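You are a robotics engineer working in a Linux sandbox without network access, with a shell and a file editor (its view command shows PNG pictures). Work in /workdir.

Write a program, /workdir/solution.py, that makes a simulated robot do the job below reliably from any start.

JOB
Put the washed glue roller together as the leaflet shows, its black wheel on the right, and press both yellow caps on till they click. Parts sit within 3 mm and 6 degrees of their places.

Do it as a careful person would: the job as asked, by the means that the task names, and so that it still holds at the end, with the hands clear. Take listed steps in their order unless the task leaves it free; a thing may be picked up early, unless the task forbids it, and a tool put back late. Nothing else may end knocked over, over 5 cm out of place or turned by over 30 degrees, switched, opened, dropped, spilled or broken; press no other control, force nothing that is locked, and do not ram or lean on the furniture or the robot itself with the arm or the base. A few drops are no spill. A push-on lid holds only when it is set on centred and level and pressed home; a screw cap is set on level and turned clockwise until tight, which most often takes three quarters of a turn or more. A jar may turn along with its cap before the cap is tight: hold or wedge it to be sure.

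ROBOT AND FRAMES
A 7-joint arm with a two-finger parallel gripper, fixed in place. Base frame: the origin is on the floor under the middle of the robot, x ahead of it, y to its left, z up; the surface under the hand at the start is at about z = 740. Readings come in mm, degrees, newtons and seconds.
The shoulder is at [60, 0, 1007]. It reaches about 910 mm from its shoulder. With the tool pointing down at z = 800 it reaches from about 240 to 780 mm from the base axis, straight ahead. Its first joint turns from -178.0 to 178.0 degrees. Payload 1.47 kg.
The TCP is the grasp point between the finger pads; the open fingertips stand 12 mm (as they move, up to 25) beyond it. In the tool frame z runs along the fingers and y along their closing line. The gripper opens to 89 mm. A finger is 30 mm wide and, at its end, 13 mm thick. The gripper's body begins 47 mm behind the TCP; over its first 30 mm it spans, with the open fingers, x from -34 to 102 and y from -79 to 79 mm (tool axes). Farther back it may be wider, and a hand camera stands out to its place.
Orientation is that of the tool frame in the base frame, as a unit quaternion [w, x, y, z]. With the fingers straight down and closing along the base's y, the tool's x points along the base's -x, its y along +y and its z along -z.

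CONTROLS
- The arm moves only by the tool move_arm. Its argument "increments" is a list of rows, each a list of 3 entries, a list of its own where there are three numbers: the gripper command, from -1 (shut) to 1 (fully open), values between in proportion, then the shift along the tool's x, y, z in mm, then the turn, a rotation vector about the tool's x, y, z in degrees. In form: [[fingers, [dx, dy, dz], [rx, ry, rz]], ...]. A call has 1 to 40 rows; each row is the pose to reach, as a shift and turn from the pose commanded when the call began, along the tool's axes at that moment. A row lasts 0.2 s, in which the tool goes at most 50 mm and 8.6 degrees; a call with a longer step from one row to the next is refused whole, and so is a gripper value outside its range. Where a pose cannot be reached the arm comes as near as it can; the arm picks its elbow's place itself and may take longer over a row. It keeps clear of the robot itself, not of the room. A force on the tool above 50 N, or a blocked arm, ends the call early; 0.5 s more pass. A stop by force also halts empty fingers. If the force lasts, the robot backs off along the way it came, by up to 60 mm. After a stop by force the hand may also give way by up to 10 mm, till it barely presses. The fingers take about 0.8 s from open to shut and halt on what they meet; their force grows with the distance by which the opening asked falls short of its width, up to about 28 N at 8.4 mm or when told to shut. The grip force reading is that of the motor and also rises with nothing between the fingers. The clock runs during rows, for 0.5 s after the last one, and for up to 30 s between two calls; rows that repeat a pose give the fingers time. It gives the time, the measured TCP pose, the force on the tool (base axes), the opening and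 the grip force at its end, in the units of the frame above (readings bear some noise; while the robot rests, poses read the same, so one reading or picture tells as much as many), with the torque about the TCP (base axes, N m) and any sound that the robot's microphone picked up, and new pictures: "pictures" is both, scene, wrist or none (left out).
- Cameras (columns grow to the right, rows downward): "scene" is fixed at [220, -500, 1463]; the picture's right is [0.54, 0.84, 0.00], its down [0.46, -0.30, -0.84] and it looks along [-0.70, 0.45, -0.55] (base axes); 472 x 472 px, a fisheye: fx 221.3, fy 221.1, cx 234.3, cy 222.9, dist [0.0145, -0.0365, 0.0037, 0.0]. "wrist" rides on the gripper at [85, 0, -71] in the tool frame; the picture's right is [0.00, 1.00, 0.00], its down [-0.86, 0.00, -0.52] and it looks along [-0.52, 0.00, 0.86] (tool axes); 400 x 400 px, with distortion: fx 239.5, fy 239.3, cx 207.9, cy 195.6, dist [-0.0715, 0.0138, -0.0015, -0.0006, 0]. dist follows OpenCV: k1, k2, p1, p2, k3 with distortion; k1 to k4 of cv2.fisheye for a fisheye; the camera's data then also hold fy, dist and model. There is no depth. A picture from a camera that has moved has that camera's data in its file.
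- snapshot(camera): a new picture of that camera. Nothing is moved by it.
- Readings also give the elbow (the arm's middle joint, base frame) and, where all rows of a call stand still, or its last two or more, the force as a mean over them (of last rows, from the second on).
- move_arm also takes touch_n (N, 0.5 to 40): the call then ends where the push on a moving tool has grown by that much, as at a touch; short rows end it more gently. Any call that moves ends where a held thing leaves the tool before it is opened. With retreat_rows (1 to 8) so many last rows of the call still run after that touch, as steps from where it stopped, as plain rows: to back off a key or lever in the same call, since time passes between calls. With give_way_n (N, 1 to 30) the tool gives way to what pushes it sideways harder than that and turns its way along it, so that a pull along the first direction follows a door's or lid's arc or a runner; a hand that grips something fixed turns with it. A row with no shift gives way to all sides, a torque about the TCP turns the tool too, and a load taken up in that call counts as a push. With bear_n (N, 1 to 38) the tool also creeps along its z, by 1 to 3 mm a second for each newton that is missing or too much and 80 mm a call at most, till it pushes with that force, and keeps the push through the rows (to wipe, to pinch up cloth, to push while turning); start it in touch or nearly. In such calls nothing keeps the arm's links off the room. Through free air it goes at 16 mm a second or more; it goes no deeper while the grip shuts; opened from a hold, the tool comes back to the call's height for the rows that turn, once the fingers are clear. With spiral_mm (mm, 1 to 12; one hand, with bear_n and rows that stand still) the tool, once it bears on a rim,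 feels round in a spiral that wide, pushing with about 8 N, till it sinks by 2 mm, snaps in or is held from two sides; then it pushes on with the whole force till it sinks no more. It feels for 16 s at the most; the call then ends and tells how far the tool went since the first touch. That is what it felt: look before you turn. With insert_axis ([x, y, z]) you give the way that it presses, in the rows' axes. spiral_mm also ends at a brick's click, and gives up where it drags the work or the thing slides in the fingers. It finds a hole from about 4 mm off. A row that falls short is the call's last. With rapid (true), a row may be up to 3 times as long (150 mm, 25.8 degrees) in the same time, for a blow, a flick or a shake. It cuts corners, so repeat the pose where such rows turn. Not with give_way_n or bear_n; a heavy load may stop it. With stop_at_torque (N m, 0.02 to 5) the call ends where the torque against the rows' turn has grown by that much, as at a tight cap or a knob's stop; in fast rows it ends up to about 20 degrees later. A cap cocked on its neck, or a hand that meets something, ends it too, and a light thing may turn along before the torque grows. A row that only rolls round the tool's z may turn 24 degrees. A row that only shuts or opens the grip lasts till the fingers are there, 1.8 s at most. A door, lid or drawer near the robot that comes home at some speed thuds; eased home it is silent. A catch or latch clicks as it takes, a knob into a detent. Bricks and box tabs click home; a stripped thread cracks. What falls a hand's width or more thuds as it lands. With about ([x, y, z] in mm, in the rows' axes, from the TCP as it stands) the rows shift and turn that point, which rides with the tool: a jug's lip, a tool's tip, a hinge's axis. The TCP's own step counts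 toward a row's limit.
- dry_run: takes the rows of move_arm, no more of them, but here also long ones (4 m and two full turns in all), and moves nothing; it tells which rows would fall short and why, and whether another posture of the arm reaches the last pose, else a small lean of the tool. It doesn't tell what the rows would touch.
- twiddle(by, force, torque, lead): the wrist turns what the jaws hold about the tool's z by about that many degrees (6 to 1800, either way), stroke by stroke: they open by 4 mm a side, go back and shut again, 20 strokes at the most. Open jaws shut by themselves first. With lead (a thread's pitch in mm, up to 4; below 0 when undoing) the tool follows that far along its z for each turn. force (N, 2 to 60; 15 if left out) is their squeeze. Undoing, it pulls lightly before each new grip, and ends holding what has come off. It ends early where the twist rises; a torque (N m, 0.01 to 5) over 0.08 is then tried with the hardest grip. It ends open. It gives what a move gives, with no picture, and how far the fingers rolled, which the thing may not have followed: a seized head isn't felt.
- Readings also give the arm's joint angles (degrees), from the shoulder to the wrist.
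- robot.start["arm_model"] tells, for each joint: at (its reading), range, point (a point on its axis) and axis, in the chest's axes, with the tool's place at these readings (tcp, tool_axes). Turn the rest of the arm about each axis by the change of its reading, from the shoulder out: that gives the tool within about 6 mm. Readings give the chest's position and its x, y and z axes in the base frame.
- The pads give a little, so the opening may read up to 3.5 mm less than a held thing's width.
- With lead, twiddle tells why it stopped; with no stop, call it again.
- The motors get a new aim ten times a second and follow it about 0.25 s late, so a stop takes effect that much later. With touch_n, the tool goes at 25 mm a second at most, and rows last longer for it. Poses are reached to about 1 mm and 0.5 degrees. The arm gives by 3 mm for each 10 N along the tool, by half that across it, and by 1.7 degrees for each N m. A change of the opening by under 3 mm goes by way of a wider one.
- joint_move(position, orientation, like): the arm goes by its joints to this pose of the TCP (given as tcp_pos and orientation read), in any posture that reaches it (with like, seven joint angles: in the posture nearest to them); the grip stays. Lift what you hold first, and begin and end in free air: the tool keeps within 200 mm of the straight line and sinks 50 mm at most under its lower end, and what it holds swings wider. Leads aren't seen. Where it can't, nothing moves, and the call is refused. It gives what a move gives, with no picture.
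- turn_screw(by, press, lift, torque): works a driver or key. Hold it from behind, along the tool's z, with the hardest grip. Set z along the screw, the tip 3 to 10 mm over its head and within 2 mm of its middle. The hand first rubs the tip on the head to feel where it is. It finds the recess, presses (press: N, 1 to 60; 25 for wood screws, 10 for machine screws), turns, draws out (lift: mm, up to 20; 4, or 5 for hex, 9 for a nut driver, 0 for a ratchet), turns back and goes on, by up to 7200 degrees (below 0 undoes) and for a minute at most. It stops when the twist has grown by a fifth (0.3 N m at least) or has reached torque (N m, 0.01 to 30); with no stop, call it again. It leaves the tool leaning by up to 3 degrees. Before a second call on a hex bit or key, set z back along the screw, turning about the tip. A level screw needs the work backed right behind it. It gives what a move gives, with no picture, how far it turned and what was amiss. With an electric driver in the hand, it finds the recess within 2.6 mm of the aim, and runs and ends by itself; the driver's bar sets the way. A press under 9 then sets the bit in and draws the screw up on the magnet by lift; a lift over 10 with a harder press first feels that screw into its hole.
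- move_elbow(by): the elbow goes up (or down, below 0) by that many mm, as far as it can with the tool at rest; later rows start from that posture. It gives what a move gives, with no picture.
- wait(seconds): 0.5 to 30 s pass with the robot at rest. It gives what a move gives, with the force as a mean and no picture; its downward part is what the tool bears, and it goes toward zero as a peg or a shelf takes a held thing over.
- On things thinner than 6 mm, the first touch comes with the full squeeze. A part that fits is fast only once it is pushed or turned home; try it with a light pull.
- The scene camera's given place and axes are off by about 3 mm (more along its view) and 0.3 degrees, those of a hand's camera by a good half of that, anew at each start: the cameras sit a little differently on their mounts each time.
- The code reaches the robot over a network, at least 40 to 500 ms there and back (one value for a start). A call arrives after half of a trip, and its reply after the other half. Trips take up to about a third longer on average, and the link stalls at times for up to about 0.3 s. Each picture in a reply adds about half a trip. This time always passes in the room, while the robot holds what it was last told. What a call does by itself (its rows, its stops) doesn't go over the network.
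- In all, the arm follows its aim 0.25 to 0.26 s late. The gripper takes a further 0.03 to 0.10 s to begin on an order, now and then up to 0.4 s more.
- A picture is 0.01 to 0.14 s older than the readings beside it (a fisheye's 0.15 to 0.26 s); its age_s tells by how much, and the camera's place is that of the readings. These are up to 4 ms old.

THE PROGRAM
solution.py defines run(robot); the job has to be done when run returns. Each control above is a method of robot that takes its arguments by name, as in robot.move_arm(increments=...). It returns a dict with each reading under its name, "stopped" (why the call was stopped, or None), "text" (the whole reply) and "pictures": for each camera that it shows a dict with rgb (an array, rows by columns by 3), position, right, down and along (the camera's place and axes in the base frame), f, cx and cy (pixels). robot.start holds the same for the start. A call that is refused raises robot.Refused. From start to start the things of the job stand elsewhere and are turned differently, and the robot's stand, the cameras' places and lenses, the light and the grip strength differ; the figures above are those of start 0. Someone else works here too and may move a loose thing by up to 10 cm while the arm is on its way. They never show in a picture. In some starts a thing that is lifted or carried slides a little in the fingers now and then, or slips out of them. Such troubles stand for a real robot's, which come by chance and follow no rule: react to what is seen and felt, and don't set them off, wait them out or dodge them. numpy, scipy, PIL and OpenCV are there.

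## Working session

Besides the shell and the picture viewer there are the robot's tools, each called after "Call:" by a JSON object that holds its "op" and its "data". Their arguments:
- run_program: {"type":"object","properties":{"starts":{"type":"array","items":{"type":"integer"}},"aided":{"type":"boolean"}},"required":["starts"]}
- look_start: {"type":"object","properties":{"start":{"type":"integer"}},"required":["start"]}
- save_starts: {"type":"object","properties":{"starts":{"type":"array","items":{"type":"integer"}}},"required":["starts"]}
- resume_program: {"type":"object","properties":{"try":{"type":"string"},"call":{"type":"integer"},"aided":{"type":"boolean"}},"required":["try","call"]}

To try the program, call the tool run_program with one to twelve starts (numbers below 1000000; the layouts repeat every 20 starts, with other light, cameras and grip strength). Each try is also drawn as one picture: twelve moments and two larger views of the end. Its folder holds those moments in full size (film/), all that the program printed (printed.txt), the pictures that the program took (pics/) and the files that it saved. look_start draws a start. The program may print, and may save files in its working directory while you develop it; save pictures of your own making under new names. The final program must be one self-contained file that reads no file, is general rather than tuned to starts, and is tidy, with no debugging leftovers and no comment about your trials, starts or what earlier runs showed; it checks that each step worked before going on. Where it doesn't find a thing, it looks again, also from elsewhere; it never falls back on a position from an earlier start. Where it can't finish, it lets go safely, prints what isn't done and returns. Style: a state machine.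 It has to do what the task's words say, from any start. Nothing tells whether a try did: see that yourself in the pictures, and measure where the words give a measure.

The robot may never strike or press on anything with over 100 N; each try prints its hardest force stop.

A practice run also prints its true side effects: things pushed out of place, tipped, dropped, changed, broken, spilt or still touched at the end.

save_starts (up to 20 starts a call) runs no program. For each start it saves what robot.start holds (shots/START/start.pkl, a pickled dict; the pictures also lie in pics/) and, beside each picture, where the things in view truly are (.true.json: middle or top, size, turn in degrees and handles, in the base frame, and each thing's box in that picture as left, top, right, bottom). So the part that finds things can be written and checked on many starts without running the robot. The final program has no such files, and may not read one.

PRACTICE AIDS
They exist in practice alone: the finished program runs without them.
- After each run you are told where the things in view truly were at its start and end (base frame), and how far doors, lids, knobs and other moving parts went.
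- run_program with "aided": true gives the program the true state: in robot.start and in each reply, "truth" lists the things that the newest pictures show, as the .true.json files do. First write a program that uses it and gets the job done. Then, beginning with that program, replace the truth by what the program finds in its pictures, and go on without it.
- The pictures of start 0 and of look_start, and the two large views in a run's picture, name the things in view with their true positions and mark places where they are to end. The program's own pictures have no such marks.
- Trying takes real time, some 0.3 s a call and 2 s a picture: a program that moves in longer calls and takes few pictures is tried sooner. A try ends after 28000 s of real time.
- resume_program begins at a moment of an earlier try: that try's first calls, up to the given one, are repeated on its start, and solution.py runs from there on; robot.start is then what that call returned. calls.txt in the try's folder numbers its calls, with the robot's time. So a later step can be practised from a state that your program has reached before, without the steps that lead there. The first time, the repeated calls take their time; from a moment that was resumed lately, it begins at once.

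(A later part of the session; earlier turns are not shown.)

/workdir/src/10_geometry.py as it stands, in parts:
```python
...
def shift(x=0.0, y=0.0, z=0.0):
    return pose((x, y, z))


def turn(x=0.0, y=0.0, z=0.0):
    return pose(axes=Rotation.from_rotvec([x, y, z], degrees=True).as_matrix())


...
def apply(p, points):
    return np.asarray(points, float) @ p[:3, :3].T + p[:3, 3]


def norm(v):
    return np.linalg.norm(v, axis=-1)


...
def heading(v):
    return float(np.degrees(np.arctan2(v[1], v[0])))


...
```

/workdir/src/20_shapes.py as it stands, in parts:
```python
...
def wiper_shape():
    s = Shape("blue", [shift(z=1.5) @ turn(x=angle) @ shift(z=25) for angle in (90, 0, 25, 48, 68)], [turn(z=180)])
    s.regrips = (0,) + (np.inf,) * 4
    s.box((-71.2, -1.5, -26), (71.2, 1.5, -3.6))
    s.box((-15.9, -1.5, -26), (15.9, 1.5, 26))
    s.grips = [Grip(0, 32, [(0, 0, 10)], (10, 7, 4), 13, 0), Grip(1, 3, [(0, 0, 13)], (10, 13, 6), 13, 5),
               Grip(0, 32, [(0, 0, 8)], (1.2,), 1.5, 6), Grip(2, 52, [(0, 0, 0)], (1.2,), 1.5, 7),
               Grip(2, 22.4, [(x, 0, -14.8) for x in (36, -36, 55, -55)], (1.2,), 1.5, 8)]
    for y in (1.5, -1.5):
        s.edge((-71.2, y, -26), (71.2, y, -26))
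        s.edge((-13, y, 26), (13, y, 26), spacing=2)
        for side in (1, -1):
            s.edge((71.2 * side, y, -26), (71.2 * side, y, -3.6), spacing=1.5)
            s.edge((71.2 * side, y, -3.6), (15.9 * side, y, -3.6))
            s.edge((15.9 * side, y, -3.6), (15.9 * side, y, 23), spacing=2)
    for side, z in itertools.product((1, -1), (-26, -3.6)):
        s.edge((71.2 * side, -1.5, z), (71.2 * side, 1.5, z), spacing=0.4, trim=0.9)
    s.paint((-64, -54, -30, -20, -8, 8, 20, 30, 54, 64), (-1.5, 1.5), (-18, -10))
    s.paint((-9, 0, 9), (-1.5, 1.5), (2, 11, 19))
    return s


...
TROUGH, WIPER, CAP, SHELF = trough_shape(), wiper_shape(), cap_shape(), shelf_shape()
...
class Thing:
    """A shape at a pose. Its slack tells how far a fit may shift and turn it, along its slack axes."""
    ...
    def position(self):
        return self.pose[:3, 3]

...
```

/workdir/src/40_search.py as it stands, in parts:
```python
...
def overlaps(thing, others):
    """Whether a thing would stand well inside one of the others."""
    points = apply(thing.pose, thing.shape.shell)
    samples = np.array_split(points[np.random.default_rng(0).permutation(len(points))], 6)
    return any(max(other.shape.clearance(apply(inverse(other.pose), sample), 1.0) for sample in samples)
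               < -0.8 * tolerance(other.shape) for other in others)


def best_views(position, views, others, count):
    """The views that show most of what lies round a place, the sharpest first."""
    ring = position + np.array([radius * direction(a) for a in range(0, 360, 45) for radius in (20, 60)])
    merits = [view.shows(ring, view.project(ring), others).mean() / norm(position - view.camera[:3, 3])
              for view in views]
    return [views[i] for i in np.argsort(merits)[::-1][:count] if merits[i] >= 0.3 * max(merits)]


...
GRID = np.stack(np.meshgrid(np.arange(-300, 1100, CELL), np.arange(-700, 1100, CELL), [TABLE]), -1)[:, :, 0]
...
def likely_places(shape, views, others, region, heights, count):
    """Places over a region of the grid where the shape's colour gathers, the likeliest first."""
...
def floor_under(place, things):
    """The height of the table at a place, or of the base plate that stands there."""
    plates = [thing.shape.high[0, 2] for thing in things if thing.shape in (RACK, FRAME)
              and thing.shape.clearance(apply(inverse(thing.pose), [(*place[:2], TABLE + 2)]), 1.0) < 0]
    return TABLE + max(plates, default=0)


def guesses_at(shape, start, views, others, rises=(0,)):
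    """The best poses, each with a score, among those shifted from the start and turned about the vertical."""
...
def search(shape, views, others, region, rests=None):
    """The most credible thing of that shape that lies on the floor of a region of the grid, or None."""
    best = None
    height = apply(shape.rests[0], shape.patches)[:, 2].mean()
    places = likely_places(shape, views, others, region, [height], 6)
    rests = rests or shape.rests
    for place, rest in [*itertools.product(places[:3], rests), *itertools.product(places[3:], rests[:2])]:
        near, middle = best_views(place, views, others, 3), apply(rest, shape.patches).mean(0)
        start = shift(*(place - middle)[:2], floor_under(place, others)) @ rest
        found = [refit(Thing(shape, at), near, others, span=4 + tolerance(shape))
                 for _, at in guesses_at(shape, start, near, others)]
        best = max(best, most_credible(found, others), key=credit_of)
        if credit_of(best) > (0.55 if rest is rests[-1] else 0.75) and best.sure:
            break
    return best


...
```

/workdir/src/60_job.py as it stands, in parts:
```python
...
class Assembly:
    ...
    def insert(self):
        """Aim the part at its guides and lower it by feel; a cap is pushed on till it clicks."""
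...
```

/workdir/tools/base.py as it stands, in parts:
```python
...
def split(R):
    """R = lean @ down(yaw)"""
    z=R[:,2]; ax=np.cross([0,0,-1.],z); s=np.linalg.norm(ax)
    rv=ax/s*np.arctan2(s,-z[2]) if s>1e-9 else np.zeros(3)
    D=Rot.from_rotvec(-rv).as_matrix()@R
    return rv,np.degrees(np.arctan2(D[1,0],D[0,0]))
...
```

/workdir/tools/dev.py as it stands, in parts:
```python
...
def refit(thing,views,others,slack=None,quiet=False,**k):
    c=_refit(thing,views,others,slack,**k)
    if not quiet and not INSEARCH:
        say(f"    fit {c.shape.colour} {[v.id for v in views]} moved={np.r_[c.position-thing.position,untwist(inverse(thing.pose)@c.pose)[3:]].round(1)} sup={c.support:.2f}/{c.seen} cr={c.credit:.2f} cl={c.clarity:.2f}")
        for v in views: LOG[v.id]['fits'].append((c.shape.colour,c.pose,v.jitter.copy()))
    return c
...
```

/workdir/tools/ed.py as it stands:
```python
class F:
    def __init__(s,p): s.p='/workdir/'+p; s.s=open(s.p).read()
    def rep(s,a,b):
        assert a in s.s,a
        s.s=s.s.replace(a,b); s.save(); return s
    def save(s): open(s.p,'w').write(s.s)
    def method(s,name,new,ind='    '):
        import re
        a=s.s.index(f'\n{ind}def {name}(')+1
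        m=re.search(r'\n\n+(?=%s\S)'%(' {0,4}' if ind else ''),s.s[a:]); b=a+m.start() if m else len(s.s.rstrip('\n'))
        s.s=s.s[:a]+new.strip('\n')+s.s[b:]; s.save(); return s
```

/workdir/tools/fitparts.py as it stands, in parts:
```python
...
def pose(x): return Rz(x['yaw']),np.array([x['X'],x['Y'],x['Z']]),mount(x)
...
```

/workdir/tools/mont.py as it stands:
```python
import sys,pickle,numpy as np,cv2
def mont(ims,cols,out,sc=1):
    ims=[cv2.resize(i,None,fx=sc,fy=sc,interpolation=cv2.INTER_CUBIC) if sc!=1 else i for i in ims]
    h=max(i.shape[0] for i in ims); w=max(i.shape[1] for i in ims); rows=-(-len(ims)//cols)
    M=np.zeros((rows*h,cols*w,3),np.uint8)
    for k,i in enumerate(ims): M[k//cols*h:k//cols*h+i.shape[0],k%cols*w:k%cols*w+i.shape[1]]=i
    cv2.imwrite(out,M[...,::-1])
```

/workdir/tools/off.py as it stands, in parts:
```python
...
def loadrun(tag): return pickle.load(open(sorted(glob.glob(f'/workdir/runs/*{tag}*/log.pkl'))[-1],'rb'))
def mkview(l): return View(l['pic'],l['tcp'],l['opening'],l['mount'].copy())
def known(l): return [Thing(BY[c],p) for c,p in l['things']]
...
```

```bash
cd /workdir && cat > tools/t50.py <<'E'
exec(open('/workdir/tools/off.py').read())
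def desc(c): return f"{c.position.round(1)} up={c.pose[2,:3].round(2)} sup={c.support:.2f}/{c.seen} cr={c.credit:.2f} cl={c.clarity:.2f}" if c else 'None'
L=loadrun('031_start141'); K=known(L[11]); others=[t for t in K if t.shape is not WIPER]
true=shift(457.8,-142.5,765.5)@turn(z=-79)@turn(x=51)
for ids in ([10,11],[10,11,12,13,14]):
    vs=[mkview(L[i]) for i in ids]
    print('true',desc(refit(Thing(WIPER,true),vs,others,Thing.FREE)))
    region=norm((GRID-(496,-143,0))[...,:2])<160
    places=likely_places(WIPER,vs,others,region,[1.5],6); print(places)
    place=places[0]; near=best_views(place,vs,others,3)
    for rest in WIPER.rests:
        middle=apply(rest,WIPER.patches).mean(0); start=shift(*(place-middle)[:2],floor_under(place,others))@rest
        for sc,at in guesses_at(WIPER,start,near,others):
            t=refit(Thing(WIPER,at),near,others,span=7); u=refit(t,near,others,Thing.FREE)
            print(f'  {sc:.2f} yaw {heading(at[:3,0]):.0f}',desc(t),overlaps(t,others),'| free',f'{u.support:.2f} {u.pose[2,2]:.2f}',overlaps(u,others))
E
export OMP_NUM_THREADS=1 OPENBLAS_NUM_THREADS=1; python3 tools/t50.py | cut -c1-170
```

```text
true [ 457.1 -142.9  766. ] up=[-0.    0.78  0.63] sup=0.98/444 cr=0.94 cl=0.66
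[array([ 468. , -226. ,  741.5]), array([438. , -58. , 741.5]), array([ 498. , -244. ,  741.5]), array([ 450. , -256. ,  741.5]), array([ 498. , -208. ,  741.5]), array([
  0.26 yaw 18 [ 464.3 -188.5  741.5] up=[ 0.  1. -0.] sup=0.67/55 cr=0.03 cl=0.14 True | free 0.28 0.06 True
  0.13 yaw 47 [ 461.  -180.4  741.5] up=[-0.  1.  0.] sup=0.24/21 cr=0.01 cl=0.06 True | free 0.31 0.02 True
  0.10 yaw 118 [ 477.2 -196.3  766.5] up=[-0. -0.  1.] sup=0.16/365 cr=0.08 cl=0.10 False | free 0.19 0.96 True
  0.09 yaw 94 [ 487.6 -187.2  766.5] up=[ 0. -0.  1.] sup=0.16/356 cr=0.04 cl=0.09 False | free 0.27 0.99 False
  0.16 yaw 106 [ 470.8 -188.1  764.1] up=[-0.    0.42  0.91] sup=0.19/314 cr=0.09 cl=0.11 True | free 0.27 0.87 True
  0.10 yaw -177 [ 480.7 -198.3  764.1] up=[-0.    0.42  0.91] sup=0.24/327 cr=0.08 cl=0.10 False | free 0.39 0.79 False
  0.19 yaw 88 [ 486.6 -179.1  758.2] up=[0.   0.74 0.67] sup=0.25/344 cr=0.12 cl=0.10 True | free 0.21 0.88 True
  0.13 yaw 71 [ 476.  -194.6  758.2] up=[0.   0.74 0.67] sup=0.18/348 cr=0.09 cl=0.09 True | free 0.15 0.58 True
  0.21 yaw 24 [ 470.7 -188.6  750.9] up=[-0.    0.93  0.37] sup=0.39/180 cr=0.16 cl=0.17 True | free 0.32 0.14 True
  0.15 yaw 41 [ 476.1 -184.6  750.9] up=[-0.    0.93  0.37] sup=0.49/205 cr=0.25 cl=0.21 True | free 0.53 0.45 True
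true [ 457.4 -142.8  766.2] up=[-0.    0.77  0.64] sup=0.87/1114 cr=0.86 cl=0.58
[array([444. , -58. , 741.5]), array([ 474. , -226. ,  741.5])]
  0.29 yaw 177 [448.2 -90.6 741.5] up=[-0.  1. -0.] sup=0.98/48 cr=0.04 cl=0.19 True | free 0.25 -0.04 False
  0.21 yaw -165 [454.1 -94.8 741.5] up=[0. 1. 0.] sup=0.00/0 cr=0.00 cl=0.00 True | free 0.00 0.00 True
  0.14 yaw 112 [ 467.2 -101.6  766.5] up=[0. 0. 1.] sup=0.18/536 cr=0.09 cl=0.11 False | free 0.28 0.98 True
  0.12 yaw 159 [462.3 -89.2 766.5] up=[-0. -0.  1.] sup=0.28/454 cr=0.11 cl=0.10 False | free 0.40 1.00 True
  0.21 yaw 106 [ 475.5 -105.7  764.1] up=[-0.    0.42  0.91] sup=0.27/543 cr=0.07 cl=0.19 False | free 0.33 0.91 True
  0.16 yaw 147 [ 465.4 -103.4  764.2] up=[0.   0.42 0.91] sup=0.25/387 cr=0.10 cl=0.09 False | free 0.27 0.89 False
  0.24 yaw 112 [471.9 -97.5 758.2] up=[0.   0.74 0.67] sup=0.29/528 cr=0.13 cl=0.14 True | free 0.37 0.43 True
  0.20 yaw 177 [ 460.3 -101.7  758.3] up=[0.   0.74 0.67] sup=0.36/432 cr=0.17 cl=0.11 True | free 0.32 0.63 True
  0.30 yaw 177 [452.7 -94.9 750.8] up=[0.   0.93 0.37] sup=0.41/246 cr=0.21 cl=0.19 True | free 0.37 0.03 True
  0.18 yaw 147 [453.1 -95.4 750.9] up=[-0.    0.93  0.37] sup=0.24/300 cr=0.14 cl=0.12 True | free 0.30 0.52 True
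```

```bash
cd /workdir && python3 - <<'E'
import sys; sys.path.insert(0,'tools')
from ed import F
f=F('src/40_search.py')
f.rep("""    places = likely_places(shape, views, others, region, [height], 6)
""","""    places = likely_places(shape, views, others, region, [height, height + 14], 6)     # on the table or on a base plate
""")
F('src/20_shapes.py').rep("for x in (36, -36, 55, -55)], (1.2,), 1.5, 8)]","for x in (36, -36, 55, -55, 65, -65)], (1.2,), 1.5, 8)]")
E
cat > tools/t51.py <<'E'
import glob,re,numpy as np,collections
good=collections.defaultdict(list); bad=collections.defaultdict(list)
for d in sorted(glob.glob('runs/0[23]*')):
    try: lines=open(d+'/log.txt').read().split('\n')
    except Exception: continue
    for line in lines:
        m=re.match(r'== (\w+) \[(.*?)\]',line)
        if m: st=m[2].split()[-1] if 'cap' in m[2] else m[2]
        m=re.match(r'\s+inspect #\d+ \[(.*?)\] up=\[(.*?)\] sup=(\S+) cr=(\S+) cl=(\S+) TRUE \(\[(.*?)\], (\d+)',line)
        if m:
            e=np.linalg.norm(np.array(m[1].split(),float)-np.array(m[6].split(','),float))-9*(st=='brass roller')
            (good if abs(e)<3.2 else bad)[st].append((float(m[3]),float(m[4]),float(m[5])))
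for k in good:
    g=np.array(good[k]); print(k,len(g),'good sup',np.percentile(g[:,0],[0,2,10,50]).round(2),'cr',np.percentile(g[:,1],[0,2,10,50]).round(2),'| bad',sorted([b for b in bad[k] if b[0]>.58 and b[1]>.25],reverse=True)[:6])
E
python3 tools/t51.py; export OMP_NUM_THREADS=1 OPENBLAS_NUM_THREADS=1; cat > tools/t52.py <<'E'
exec(open('/workdir/tools/off.py').read())
import re
def desc(c): return f"{c.position.round(1)} up={c.pose[2,:3].round(2)} sup={c.support:.2f}/{c.seen} cr={c.credit:.2f}" if c else 'None'
for s in sys.argv[1:]:
    L=loadrun('031_start'+s); txt=open(f'/workdir/runs/031_start{s}/log.txt').read(); i=int(re.search(r'inspect #(\d+)',txt)[1])
    K=known(L[i]); others=[t for t in K if t.shape is not WIPER]; t0=time.time()
    print(s,desc(search(WIPER,[mkview(L[i-1]),mkview(L[i])],others,norm((GRID-(496,-143,0))[...,:2])<160)),f'{time.time()-t0:.0f}s')
E
(python3 tools/t52.py 141 221 81 > out/a.txt & python3 tools/t52.py 101 161 181 > out/b.txt; wait); cat out/a.txt out/b.txt
```

```text
trough 73 good sup [0.2  0.75 0.85 0.95] cr [0.15 0.6  0.69 0.82] | bad [(0.67, 0.61, 0.41), (0.67, 0.47, 0.4), (0.67, 0.46, 0.4), (0.65, 0.42, 0.41), (0.6, 0.43, 0.34), (0.59, 0.4, 0.37)]
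wiper 124 good sup [0.65 0.72 0.85 0.92] cr [0.31 0.36 0.5  0.82] | bad [(0.69, 0.63, 0.43)]
brass roller 72 good sup [0.22 0.69 0.71 0.79] cr [0.05 0.47 0.51 0.59] | bad []
rubber roller 58 good sup [0.65 0.66 0.74 0.84] cr [0.48 0.49 0.59 0.71] | bad []
cap 243 good sup [0.6  0.74 0.79 0.88] cr [0.03 0.63 0.69 0.77] | bad [(0.93, 0.72, 0.59), (0.88, 0.61, 0.6), (0.76, 0.56, 0.55)]
shelf 50 good sup [0.63 0.82 0.84 0.92] cr [0.6  0.78 0.81 0.87] | bad [(0.86, 0.56, 0.48), (0.84, 0.55, 0.45), (0.8, 0.61, 0.43), (0.8, 0.49, 0.45), (0.78, 0.51, 0.41), (0.76, 0.42, 0.47)]
141 [ 457.4 -142.8  766.2] up=[0.   0.74 0.67] sup=0.96/448 cr=0.92 3s
221 [ 458.7 -142.7  766.1] up=[0.   0.74 0.67] sup=0.96/449 cr=0.93 3s
81 [ 458.6 -142.   766.2] up=[-0.    0.74  0.67] sup=0.98/449 cr=0.95 3s
101 [ 458.7 -142.5  766.1] up=[-0.    0.74  0.67] sup=0.95/449 cr=0.92 4s
161 [ 458.6 -142.   766. ] up=[0.   0.74 0.67] sup=0.94/448 cr=0.91 3s
181 [ 457.7 -142.9  766.2] up=[-0.    0.74  0.67] sup=0.96/448 cr=0.93 3s
```

```bash
cd /workdir && ls && ls src tools && wc -l src/*.py && md5sum solution.py out/final_a.py && cat tools/final.sh tools/mk.sh tools/ed.py
```

```text
out
pics
runs
shots
solution.py
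src
src_v1
src_v2
src_v3
src_v4
src_v5
start0
tools
src:
10_geometry.py
20_shapes.py
30_vision.py
40_search.py
45_plan.py
50_arm.py
60_job.py

tools:
base.py
col0.py
dev.py
drop.py
ed.py
edge0.py
ev.sh
ex1.py
ex10.py
ex2.py
ex3.py
ex4.py
ex5.py
ex6.py
ex7.py
ex8.py
ex9.py
exlib.py
final.sh
fitframe.py
fitframe2.py
fitparts.py
lg.sh
micro.py
mk.sh
mont.py
none.py
off.py
ok.py
ortho0.py
pv.py
show.py
skip.py
stale.py
stats.py
sv.py
t1.py
t10.py
t11.py
t12.py
t13.py
t14.py
t15.py
t16.py
t17.py
t18.py
t19.py
t2.py
t20.py
t21.py
t22.py
t23.py
t24.py
t25.py
t26.py
t27.py
t28.py
t29.py
t3.py
t30.py
t31.py
t32.py
t33.py
t4.py
t40.py
t41.py
t42.py
t43.py
t44.py
t45.py
t46.py
t47.py
t48.py
t49.py
t5.py
t50.py
t51.py
t52.py
t6.py
t7.py
t8.py
t9.py
tab.py
vis0.py
   92 src/10_geometry.py
  382 src/20_shapes.py
  254 src/30_vision.py
  255 src/40_search.py
  213 src/45_plan.py
  103 src/50_arm.py
  534 src/60_job.py
 1833 total
980efbd81506afe636d8e153fb4e10ba  solution.py
980efbd81506afe636d8e153fb4e10ba  out/final_a.py
#!/bin/bash
cd /workdir; cat src/[1-8]*.py > solution.py; python3 -c "import solution"; md5sum solution.py
#!/bin/bash
# mk.sh none | mk.sh drop "(0,1,2)" share
cd /workdir; (cat src/[1-8]*.py tools/dev.py; echo "DROP_STEPS=${2:-()}; DROP_SHARE=${3:-1}"; cat tools/$1.py) > solution.py; python3 -c "import solution"
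class F:
    def __init__(s,p): s.p='/workdir/'+p; s.s=open(s.p).read()
    def rep(s,a,b):
        assert a in s.s,a
        s.s=s.s.replace(a,b); s.save(); return s
    def save(s): open(s.p,'w').write(s.s)
    def method(s,name,new,ind='    '):
        import re
        a=s.s.index(f'\n{ind}def {name}(')+1
        m=re.search(r'\n\n+(?=%s\S)'%(' {0,4}' if ind else ''),s.s[a:]); b=a+m.start() if m else len(s.s.rstrip('\n'))
        s.s=s.s[:a]+new.strip('\n')+s.s[b:]; s.save(); return s
```

```bash
cd /workdir && cat src/60_job.py
```

```text
# ---------------------------------------------------------------- the job

# A step of the leaflet: the part's seat in the frame, its place in the rack, the heights above the seat
# at which it meets its guides and at which it may be let go, its top, and the push that seats it.
Step = collections.namedtuple("Step", "name shape seat in_rack gates drops top push")
STEPS = (
    Step("trough", TROUGH, (0, 0, 26), None, (94, 6), (0,), -11, 8),
    Step("wiper", WIPER, (0, 24.5, 74), (0, 74, 34), (58,), (0, 10, 20), 26, 6),
    Step("brass roller", BRASS, (0, 0, 56), (0, -80, 38), (54,), range(0, 28, 3), 20, 0),
    Step("rubber roller", RUBBER, (0, 0, 88), (0, 0, 34), (22,), (0, 3, 6), 12, 0),
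    Step("right cap", CAP, (72, 0, 109), None, (7.5,), (0,), 9.4, 20),
    Step("left cap", CAP, (-72, 0, 109), None, (7.5,), (0,), 9.4, 20),
    Step("shelf", SHELF, (0, -56, 71), None, (9,), (0, 2, 4), 4.7, 8),
)
SURE, LIKELY = 0.45, 0.2        # credits
MOST_TROUBLES = 12              # in one step, counting each new grip
SET_DOWN_DROPS = (0, 3, 6, 9, 12, 15)
PROBES = ((0, 0), (1.6, 0), (-1.6, 0), (0, 1.3), (0, -1.3), (3, 0), (-3, 0))    # for a roller's slots, in the frame


class Trouble(Exception):
    """Something did not work. The message tells what; a state may be named that puts it right."""

    def __init__(self, message, remedy=None):
        super().__init__(message)
        self.remedy = remedy


def misfit(shape, at, goal):
    """How far a pose is from the nearest one that looks like the goal, in mm and degrees."""
    errors = [untwist(inverse(levelled(shape, goal @ twin)) @ levelled(shape, at)) for twin in shape.twins]
    error = min(errors, key=lambda e: norm(e[3:]))
    return norm(error[:3]), norm(error[3:])


class Assembly:
    """A state machine: each state is a method that returns the next one."""

    def __init__(self, robot):
        self.arm = Arm(robot)
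        self.ahead = azimuth(self.arm.tool[:3, 3])
        self.frame = self.rack = self.leaflet = None
        self.views = []             # of the last survey
        self.close_views = []       # of this step's part since it last moved
        self.table = None           # the cells of the grid that lie on the table
        self.loose = {}             # for each step to come, its part where last seen
        self.done = []
        self.plan = NO_PLAN
        self.staging = False        # whether the plan only sets the part down for a better grip
        self.hold = None            # the part's pose in the hand
        self.shunned = []           # grasps that failed
        self.barren = []            # places where a part seemed to be and was not
        self.troubles = 0
        self.stagings = []          # where the part has been set down since it last fell
        self.remedy = None

    def run(self):
        state = self.survey
        while state:
            try:
                state = state()
            except (Trouble, self.arm.robot.Refused, ValueError) as trouble:
                print(f"{self.step.name}: {trouble}")
                self.troubles += 1
                self.remedy = getattr(trouble, "remedy", None)
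                state = self.recover if self.troubles < MOST_TROUBLES else self.give_up
                if self.troubles > MOST_TROUBLES + 3:
                    break
        missing = [step.name for step in STEPS if step not in self.done]
        print("Not done: " + ", ".join(missing) if missing else "The glue roller is put together.")

    # ------------------------------------------------------------ what is known

    @property
    def step(self):
        return next((step for step in STEPS if step not in self.done), STEPS[-1])

    def seat(self, step):
        return self.frame.pose @ shift(*step.seat)

    def seated(self):
        return [Thing(step.shape, self.seat(step)) for step in self.done]

    def things(self, but=None):
        """All that is known to stand on the table."""
        known = [self.frame, self.rack, self.leaflet, *self.loose.values()]
        return [thing for thing in known if thing is not None and thing is not but] + self.seated()

    def adopt(self, part):
        """Take a part for this step. If it was meant for a later one, that step gets this one's."""
        for step, other in self.loose.items():
            if other.shape is part.shape and norm(other.position - part.position) < 15:
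                self.loose[step] = self.loose[self.step]
        self.loose[self.step] = part

    def near(self, position, distance):
        return self.table & (norm((GRID - position)[..., :2]) < distance)

    def free_spots(self, part):
        """Places near a part, in easy reach, with bare table all round."""
        greys = [view.likeness("table") * (1 - view.likeness("white")) for view in self.views]
        distance = norm((GRID - part.position)[..., :2])
        bare = (from_above(self.views, greys) > 0.6) | (distance < part.shape.radius + 10)
        bare = (bare & self.table).astype(np.uint8)
        for thing in self.things(but=part):
            cells = (apply(thing.pose, thing.shape.shell) - GRID[0, 0])[:, :2] / CELL
            cv2.fillConvexPoly(bare, cv2.convexHull(np.round(cells).astype(np.int32)), 0)
        room = CELL * cv2.distanceTransform(bare, cv2.DIST_L2, 3) - part.shape.radius
        merit = 4 * np.minimum(room, 50) - np.abs(norm((GRID - SHOULDER)[..., :2]) - 500) - 0.3 * distance
        merit[room < 5] = -np.inf
        spots = []
        while len(spots) < 4 and merit.max() > -np.inf:
            spots.append(GRID[np.unravel_index(merit.argmax(), merit.shape)])
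            merit[norm(GRID - spots[-1]) < 90] = -np.inf
        return spots

    def resting_places(self, part):
        """Poses in which a part can be left on the table, each with a cost. Its top had best face sideways."""
        shape, places = part.shape, []
        for (i, spot), yaw in itertools.product(enumerate(self.free_spots(part)), range(0, 360, 30)):
            for rest, regrips in zip(shape.rests, shape.regrips):
                at = shift(*spot) @ turn(z=yaw) @ rest
                cost = 35 * regrips + 0.5 * i + abs(norm((spot - SHOULDER)[:2]) - 500) / 25
                cost += 8 * abs(0.25 + at[:3, 2] @ direction(azimuth(spot)))
                cost += 8 * sum(norm(old[:3, 3] - spot) < 60 and old[:3, 2] @ at[:3, 2] > 0.7 for old in self.stagings)
                places += [(at @ twin, cost) for twin in shape.twins if cost < np.inf]
        return places

    # ------------------------------------------------------------ moves and looks

    def feel(self, goal, step=40.0, **options):
        """Move toward a pose; tells whether a touch ended the move."""
        stopped = self.arm.go(goal, step, **options)
        if self.hold is None and "left the tool" in str(stopped):
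            stopped = self.arm.go(goal, step, **options)
        self.check_hold()
        if stopped == "out of reach":
            raise Trouble("a pose is out of reach")
        return bool(stopped)

    def move(self, goal, step=40.0, **options):
        if self.feel(goal, step, **options):
            raise Trouble("the hand met something on its way")

    def check_hold(self):
        if self.hold is not None and self.arm.opening < 0.5 * self.plan.width:
            last = (self.arm.tool @ self.hold)[:3, 3]
            below = shift(*last[:2], floor_under(last, self.things())) @ self.step.shape.rests[0]
            arrived = norm(last - self.plan.goal[:3, 3]) < 20
            self.loose[self.step] = Thing(self.step.shape, self.plan.goal if arrived else below)
            self.hold, self.stagings = None, []
            raise Trouble("it slipped out of the fingers")

    def travel(self, goal, but=None):
        load = None if self.hold is None else apply(self.hold, self.step.shape.shell)
        stops = route(self.arm.tool, goal, self.arm.opening, self.things(but), load)
        if stops is None:
            raise Trouble("there is no clear way")
        for stop in stops:
            if stop is goal or norm(untwist(inverse(self.arm.tool) @ stop)) > 6 < norm(untwist(inverse(goal) @ stop)):
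                self.move(stop)

    def look(self):
        """A view of the room, past whatever the hand holds."""
        return self.arm.look(None if self.hold is None else Thing(self.step.shape, self.hold))

    def look_round(self, target, distance, count, blinds, taken=()):
        """The views already taken of a place, and so many more from other sides."""
        views = list(taken)
        if self.arm.grip < 1 and self.hold is None:
            self.arm.open_to(89)
        for tool in viewpoints(target, distance, count, self.things(), blinds, taken):
            self.travel(tool)
            views.append(self.look())
        return views or [self.look()]

    def in_hand(self, view, others):
        """The held part as a view shows it. It is taken to have slid far only where that fits clearly better."""
        def fitted(swing=0, slack=(4, 0.3, 4, 0.25, 5, 0.8), span=18):
            tips = shift(z=reach_of_tips(self.plan.width) - 6)
            at = view.tool @ tips @ turn(y=swing) @ inverse(tips) @ self.plan.hold
            return refit(Thing(self.step.shape, at, slack, view.tool[:3, :3]), [view], others, span=span)

        part, slid = fitted(0, (1.2, 0.3, 1.8, 0.25, 1.5, 0.6), 10), fitted()
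        if max(part.support, slid.support) < 0.42:
            self.hold = inverse(view.tool) @ max(map(fitted, range(-60, 61, 10)), key=lambda t: t.support).pose
            raise Trouble("it has turned in the fingers", self.put_aside)
        if slid.clarity > 1.2 * part.clarity:
            part, self.plan = slid, self.plan._replace(hold=inverse(view.tool) @ slid.pose)
        self.hold = inverse(view.tool) @ part.pose
        return part

    def inspect(self, guess, others):
        """A loose part as two close looks at a guess of its pose show it."""
        views = self.look_round(guess.position, 240, 2, others)
        self.close_views += views
        if self.rack:
            rack = refit(self.rack, views, [t for t in others if t is not self.rack] + [guess], span=6)
            self.rack.pose = rack.pose if rack.sure and rack.seen > 200 else self.rack.pose
        part = settle(guess, views, others)
        if part.shape.lookalikes and (self.troubles or part.shape is CAP):
            part = right_way_up(part, best_views(part.position, self.close_views, others, 4), others)
        part.pose = shift(z=max(0, TABLE - bottom_of(part.shape, part.pose))) @ levelled(part.shape, part.pose)
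        part.slack = Thing.ON_TABLE
        return part

    def aim(self, lift):
        """By sight, bring the held part so far above its seat."""
        goal_in_frame = inverse(self.frame.pose) @ self.plan.goal
        for patience in range(6):
            view = self.arm.look()
            others = self.things(but=self.frame)
            part = self.in_hand(view, others + [self.frame])
            frame = refit(self.frame, [view], others + [part], (3, 3, 1, 0.08, 0.08, 1), span=18)
            if frame.support < 0.55 or frame.credit < LIKELY:
                raise Trouble("the frame is not where it was", self.find_frame)
            goal = shift(z=lift) @ frame.pose @ goal_in_frame
            error = untwist(inverse(part.pose) @ goal)
            if part.shape.rolls:
                goal = goal @ turn(x=-error[3])
                error[3] = 0
            off = goal[:3, 3] - part.position
            if norm(off[:2]) < 0.5 + 0.1 * patience and abs(off[2]) < 2 and norm(error[3:]) * part.shape.radius < 50:
                return
            self.move(goal @ inverse(part.pose) @ view.tool, 10.0, start=view.tool, touch_n=8)

    def lift(self):
        """How far the held part is above its goal."""
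        return (self.arm.tool @ self.hold)[2, 3] - self.plan.goal[2, 3]

    def sink(self, depth, touch, **options):
        return self.feel(shift(z=-depth) @ self.arm.tool, 3.0 if depth > 15 else 1.5, touch_n=touch, **options)

    def bear(self, force, **options):
        self.arm.stay(6, bear_n=force, insert_axis=(-Z @ self.arm.tool[:3, :3]).tolist(), **options)
        self.check_hold()

    def rise(self, by):
        self.move(raised(self.arm.tool, self.arm.tool[2, 3] + by), 5.0, give_way_n=3, touch_n=20)

    def get_clear(self):
        """Lift the hand, and what it holds, above all that stands on the table."""
        lowest = self.arm.tool[2, 3] - reach_of_tips(0)
        if self.hold is not None:
            lowest = min(lowest, bottom_of(self.step.shape, self.arm.tool @ self.hold))
        if lowest < TABLE + HEADROOM - 15:
            self.rise(TABLE + HEADROOM - 10 - lowest)

    def let_go(self):
        self.hold = None
        self.arm.open_to(self.arm.opening + LET_GO + 0.5)

    # ------------------------------------------------------------ states

    def survey(self):
        """Look along the table from high up, to both sides as far as it goes."""
        def look_at(angle):
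            self.move(viewpoint(foot + 520 * direction(angle), angle, 490, 0))
            self.views.append(self.arm.look())
            return self.views[-1]

        foot = np.r_[SHOULDER[:2], TABLE]
        self.move(raised(self.arm.tool, 1100))
        self.arm.open_to(89)
        self.views = []
        middle = self.ahead + 9 * (self.troubles % 3)
        first = look_at(middle)
        for side in (1, -1):
            view = first
            for angle in middle + side * np.array([27, 54, 81]):
                strip = foot + np.arange(350, 750, 10)[:, None] * direction(angle - 10 * side)
                if view.likeness("table").take(view.spots(strip)).mean() < 0.08 or abs(angle) > 150:
                    break
                view = look_at(angle)
        self.table = table_top(self.views)
        self.leaflet = self.leaflet or search(LEAFLET, self.views, [], self.table)
        frame = search(FRAME, self.views, [self.leaflet] * bool(self.leaflet), self.table)
        if frame is None or frame.credit < LIKELY:
            raise Trouble("the frame is not to be seen")
        self.frame = frame
        return self.calibrate

    def calibrate(self):
        """Fix the frame's pose and the camera's mount from four sides."""
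        views = self.look_round(self.frame.position + 50 * Z, 235, 4, [self.leaflet] * bool(self.leaflet))
        self.frame = refit(self.frame, views, self.things(but=self.frame))
        fit([self.frame], views, self.things(but=self.frame), (5, 4, 3, 2, 1.5, 1.5), calibrate=len(views) > 2)
        if self.frame.support < 0.6:
            raise Trouble("the frame is not where it was")
        return self.take_stock

    def take_stock(self):
        """Find the rack and all loose parts in the pictures of the survey."""
        region = self.near(self.frame.position, 550)
        self.loose = {}
        if self.rack is None:
            self.leaflet = search(LEAFLET, self.views, [self.frame], region)
            self.rack = search(RACK, self.views, self.things(), region)
        for place in self.barren:
            region &= ~self.near(place, 40)
        for step in sorted((s for s in STEPS if s not in self.done), key=lambda s: (not s.in_rack, s.shape is TROUGH)):
            if step.in_rack and self.rack and not (step is self.step and self.troubles):
                self.loose[step] = Thing(step.shape, self.rack.pose @ shift(*step.in_rack))
                continue
            for rests in (step.shape.rests[:1], step.shape.rests):
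                part = search(step.shape, self.views, self.things(), region, rests)
                if part and part.credit > (LIKELY / 2 if rests is step.shape.rests else SURE):
                    self.loose[step] = part
                    break
        return self.locate

    def find_frame(self):
        """Look for the frame round where it was, aiming beside it so that the held part does not hide it."""
        views, place = [], self.frame.position
        for angle in (90, 180, 270):
            views += self.look_round(place + 150 * direction(azimuth(place) + angle), 330, 1, [])
        others = [thing for thing in (self.rack, self.leaflet, *self.loose.values()) if thing]
        frame = refit(self.frame, views, self.things(but=self.frame))
        if not frame.sure:
            frame = max(frame, search(FRAME, views, others, self.near(place, 200)), key=credit_of)
        if frame.credit < LIKELY:
            raise Trouble("the frame is not to be seen", self.put_aside)
        moved = np.hypot(*misfit(FRAME, frame.pose, self.frame.pose)) > 2
        self.plan = self.plan._replace(goal=frame.pose @ inverse(self.frame.pose) @ self.plan.goal)
        self.frame = frame
        return self.carry if moved else self.put_aside

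    def locate(self):
        """Look at this step's part from close by."""
        guess = self.loose.get(self.step)
        if guess is None:
            raise Trouble("it is not to be seen")
        self.close_views = []
        part = self.inspect(guess, self.things(but=guess))
        if not part.sure:
            return self.hunt
        self.adopt(part)
        return self.choose_grasp

    def hunt(self):
        """Search for the part: in its seat, round where it was, farther off, then on top of things."""
        guess = self.loose[self.step]
        shape, others = guess.shape, self.things(but=guess)

        def in_seat(*_):
            part = settle(Thing(shape, self.seat(self.step)), self.close_views, others)
            return part if part.sure else None

        for method, reach, looks in ((in_seat, 0, 0), (search, 160, 0), (search, 340, 3),
                                     (search_askew, 130, 0), (search_askew, 340, 2)):
            if looks:
                self.close_views = self.look_round(guess.position, 400, looks, others, self.close_views)
            found = method(shape, self.close_views, others, self.near(guess.position, reach))
            if credit_of(found) > LIKELY:
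                part = self.inspect(found, others)
                if part.sure:
                    self.adopt(part)
                    return self.choose_grasp
        self.barren.append(self.loose.pop(self.step).position)
        raise Trouble("it is not where it was")

    def choose_grasp(self):
        """Plan to take the part straight to its seat, or else to where it can be gripped better."""
        step, part = self.step, self.loose[self.step]
        if np.less(misfit(step.shape, part.pose, self.seat(step)), (2.8, 5)).all():
            del self.loose[step]
            return self.press if step.shape is CAP else self.check
        others = self.things(but=part)
        goals = [(goal, 0) for goal in likenesses(step.shape, self.seat(step))]
        self.plan, self.staging = plan_move(part, goals, others, step.drops, self.shunned), False
        reluctance = 14 + 15 * len(self.stagings)
        if self.plan.cost > 2 + reluctance:
            goals = self.resting_places(part)
            staged = plan_move(part, goals, others, SET_DOWN_DROPS, self.shunned)
            if staged is NO_PLAN and self.plan is NO_PLAN:
                staged = plan_move(part, goals, others, SET_DOWN_DROPS, self.shunned, rough=True)
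            if staged.cost + reluctance < self.plan.cost:
                self.plan, self.staging = staged, True
        if self.plan is NO_PLAN:
            raise Trouble("the hand has no room to grip it")
        return self.pick

    def pick(self):
        part, plan = self.loose[self.step], self.plan
        others, grasp = self.things(but=part), inverse(part.pose) @ plan.tool
        self.shunned.append(plan.tool)
        self.travel(plan.tool @ shift(z=-70))
        self.arm.open_to(plan.width + plan.spare)
        for back in (22, 0):
            view = self.arm.look()
            seen = refit(part, [view], others, (5, 5, 0.5, 0.08, 0.08, 4))
            if self.troubles:
                askew = refit(seen, [view], others, (3, 3, 3, 3, 3, 3))
                seen = askew if askew.clarity > 1.15 * seen.clarity else seen
            if seen.credit < 0.5 * min(self.loose[self.step].credit, 0.6):
                raise Trouble("it is not where it was")
            part = seen
            goal = part.pose @ grasp @ shift(z=-back)
            if self.feel(goal, 5.0, start=view.tool, touch_n=5) and norm((self.arm.tool - goal)[:3, 3]) > 4:
                raise Trouble("the hand met something on its way")
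        self.arm.open_to(0)
        if not max(0.5 * plan.width, plan.width - 4) < self.arm.opening < plan.width + (6 if self.staging else 2):
            self.arm.open_to(plan.width + plan.spare)
            raise Trouble("the fingers did not close on it")
        self.hold, self.arm.latched = plan.hold, False
        del self.loose[self.step]
        self.rise(45)
        self.in_hand(self.arm.look(), others)
        return self.set_down if self.staging else self.carry

    def put_aside(self):
        """Plan to leave the held part on the table, to start the step afresh; failing that, where it came from."""
        part = Thing(self.step.shape, self.arm.tool @ self.hold)
        options = []
        for rest, cost in self.resting_places(part):
            for goal in likenesses(part.shape, rest):
                tool = goal @ inverse(self.plan.hold)
                options.append((cost + strain(tool) + (lean_of(tool) / 16) ** 2, goal, tool))
        self.plan, self.staging = self.plan._replace(goal=self.plan.tool @ self.plan.hold, drop=0), True
        for cost, goal, tool in sorted((o for o in options if o[0] < np.inf), key=lambda option: option[0]):
            leaving, drop = way_out(tool, self.plan.width, self.things(), SET_DOWN_DROPS)
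            if leaving < np.inf:
                self.plan = self.plan._replace(goal=goal, drop=drop)
                break
        return self.set_down

    def set_down(self):
        """Stand the part on the free spot of the plan. If it hangs askew in the fingers, the table rights it."""
        shape, goal = self.step.shape, self.plan.goal
        tool = shift(z=self.plan.drop) @ goal @ inverse(self.plan.hold)
        hang = max(0, bottom_of(shape, tool @ self.plan.hold) - bottom_of(shape, tool @ self.hold))
        self.stagings.append(goal)
        self.travel(shift(z=hang + 25) @ tool)
        self.sink(hang + 30, 3)
        if self.arm.tool[2, 3] > tool[2, 3] + 12:
            self.sink(self.arm.tool[2, 3] - tool[2, 3], 10)
        self.let_go()
        self.loose[self.step] = Thing(shape, goal)
        self.troubles += 1
        self.rise(40)
        return self.locate if self.troubles < MOST_TROUBLES else self.give_up

    def carry(self):
        """Bring the part over the frame."""
        above = max(self.step.gates[0] + 12, TABLE + HEADROOM - 10 - bottom_of(self.step.shape, self.plan.goal))
        self.travel(shift(z=above) @ self.plan.goal @ inverse(self.hold))
        return self.insert

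    def insert(self):
        """Aim the part at its guides and lower it by feel; a cap is pushed on till it clicks."""
        step, drop = self.step, self.plan.drop
        for gate in step.gates:
            rim = max(gate - 5, 0.65 * gate, drop + 2)      # stopped above this, the part is not in its guides
            self.aim(gate + 4)
            aimed = self.arm.tool
            self.sink(min(12, self.lift() - drop + 2), 3)
            if self.lift() > rim and step.push:
                self.bear(step.push, spiral_mm=2.5)
            for aside in PROBES:
                if self.lift() > rim and not step.push:
                    self.move(shift(*self.frame.pose[:3, :2] @ aside) @ aimed, 5.0, touch_n=8)
                    self.sink(12, 5, give_way_n=2)
        if step.shape is CAP and not self.arm.latched:
            self.bear(step.push)
        for _ in range(3):
            if drop + 2.5 < self.lift() <= rim and step.shape is not CAP:
                self.sink(self.lift() - drop + 2 * (drop == 0), 6, give_way_n=2)
        if self.lift() > drop + 4.5 or step.shape is CAP and self.lift() < -5 and not self.arm.latched:
            raise Trouble("it did not go in")
        self.let_go()
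        self.get_clear()
        return self.press if step.shape is CAP and not self.arm.latched else self.check

    def press(self):
        """Press the part home with the shut fingertips."""
        step = self.step
        top = self.seat(step)[:3, 3] + (step.top + reach_of_tips(0)) * Z
        tools = [hand(top, heading(self.frame.pose[:3, 0]) + yaw) for yaw in range(0, 360, 90)]
        tool = min(tools, key=lambda t: strain(t) - room_for([t], 0, self.things()))
        self.arm.open_to(0)
        self.travel(shift(z=20) @ tool)
        self.move(shift(z=14) @ tool, 10.0, touch_n=4)
        self.sink(18, 4)
        self.bear(30 if step.shape is CAP else 8)
        self.rise(25)
        self.get_clear()
        return self.check

    def check(self):
        """See from two sides that the part sits in its place."""
        step = self.step
        views = self.look_round(self.seat(step)[:3, 3], 215, 2, self.things())
        frame = refit(self.frame, views, self.things(but=self.frame) + [Thing(step.shape, self.seat(step))])
        if frame.credit < LIKELY:
            raise Trouble("the frame is not where it was", self.survey)
        self.frame = frame
        part = refit(Thing(step.shape, self.seat(step)), views, self.things(), (4, 4, 4, 5, 5, 5))
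        fit([frame, part], views, self.things(but=frame), first=[frame.pose, self.seat(step)])
        off, turned = misfit(step.shape, part.pose, self.seat(step))
        proud = part.position[2] - self.seat(step)[2, 3]
        if part.credit < LIKELY or off > 2.8 or turned > 5 or step.shape is CAP and not self.arm.latched and proud > 1:
            self.loose[step] = part
            nearly = part.credit > LIKELY and off < 8 and proud > 1 and self.troubles % 3 < 2
            raise Trouble("it does not sit in its place", self.press if nearly else None)
        self.loose.pop(step, None)
        self.done.append(step)
        self.troubles, self.stagings, self.shunned, self.barren = 0, [], [], []
        return self.withdraw if len(self.done) == len(STEPS) else self.locate

    def recover(self):
        """Get clear, then take the step up again from what is known."""
        self.get_clear()
        if self.hold is not None:
            again = self.set_down if self.staging else self.carry
            return self.remedy or (again if self.troubles % 3 else self.put_aside)
        return self.remedy or (self.locate if self.step in self.loose else self.survey)

    def give_up(self):
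        """Leave the held part on the table, or else gently on whatever is under it."""
        if self.hold is not None and self.troubles > MOST_TROUBLES:
            self.sink(self.arm.tool[2, 3] - TABLE, 3)
            self.let_go()
        self.get_clear()
        return self.withdraw if self.hold is None else self.put_aside

    def withdraw(self):
        self.arm.go(raised(self.arm.tool, 1050, 60))
        return None


def run(robot):
    Assembly(robot).run()
```

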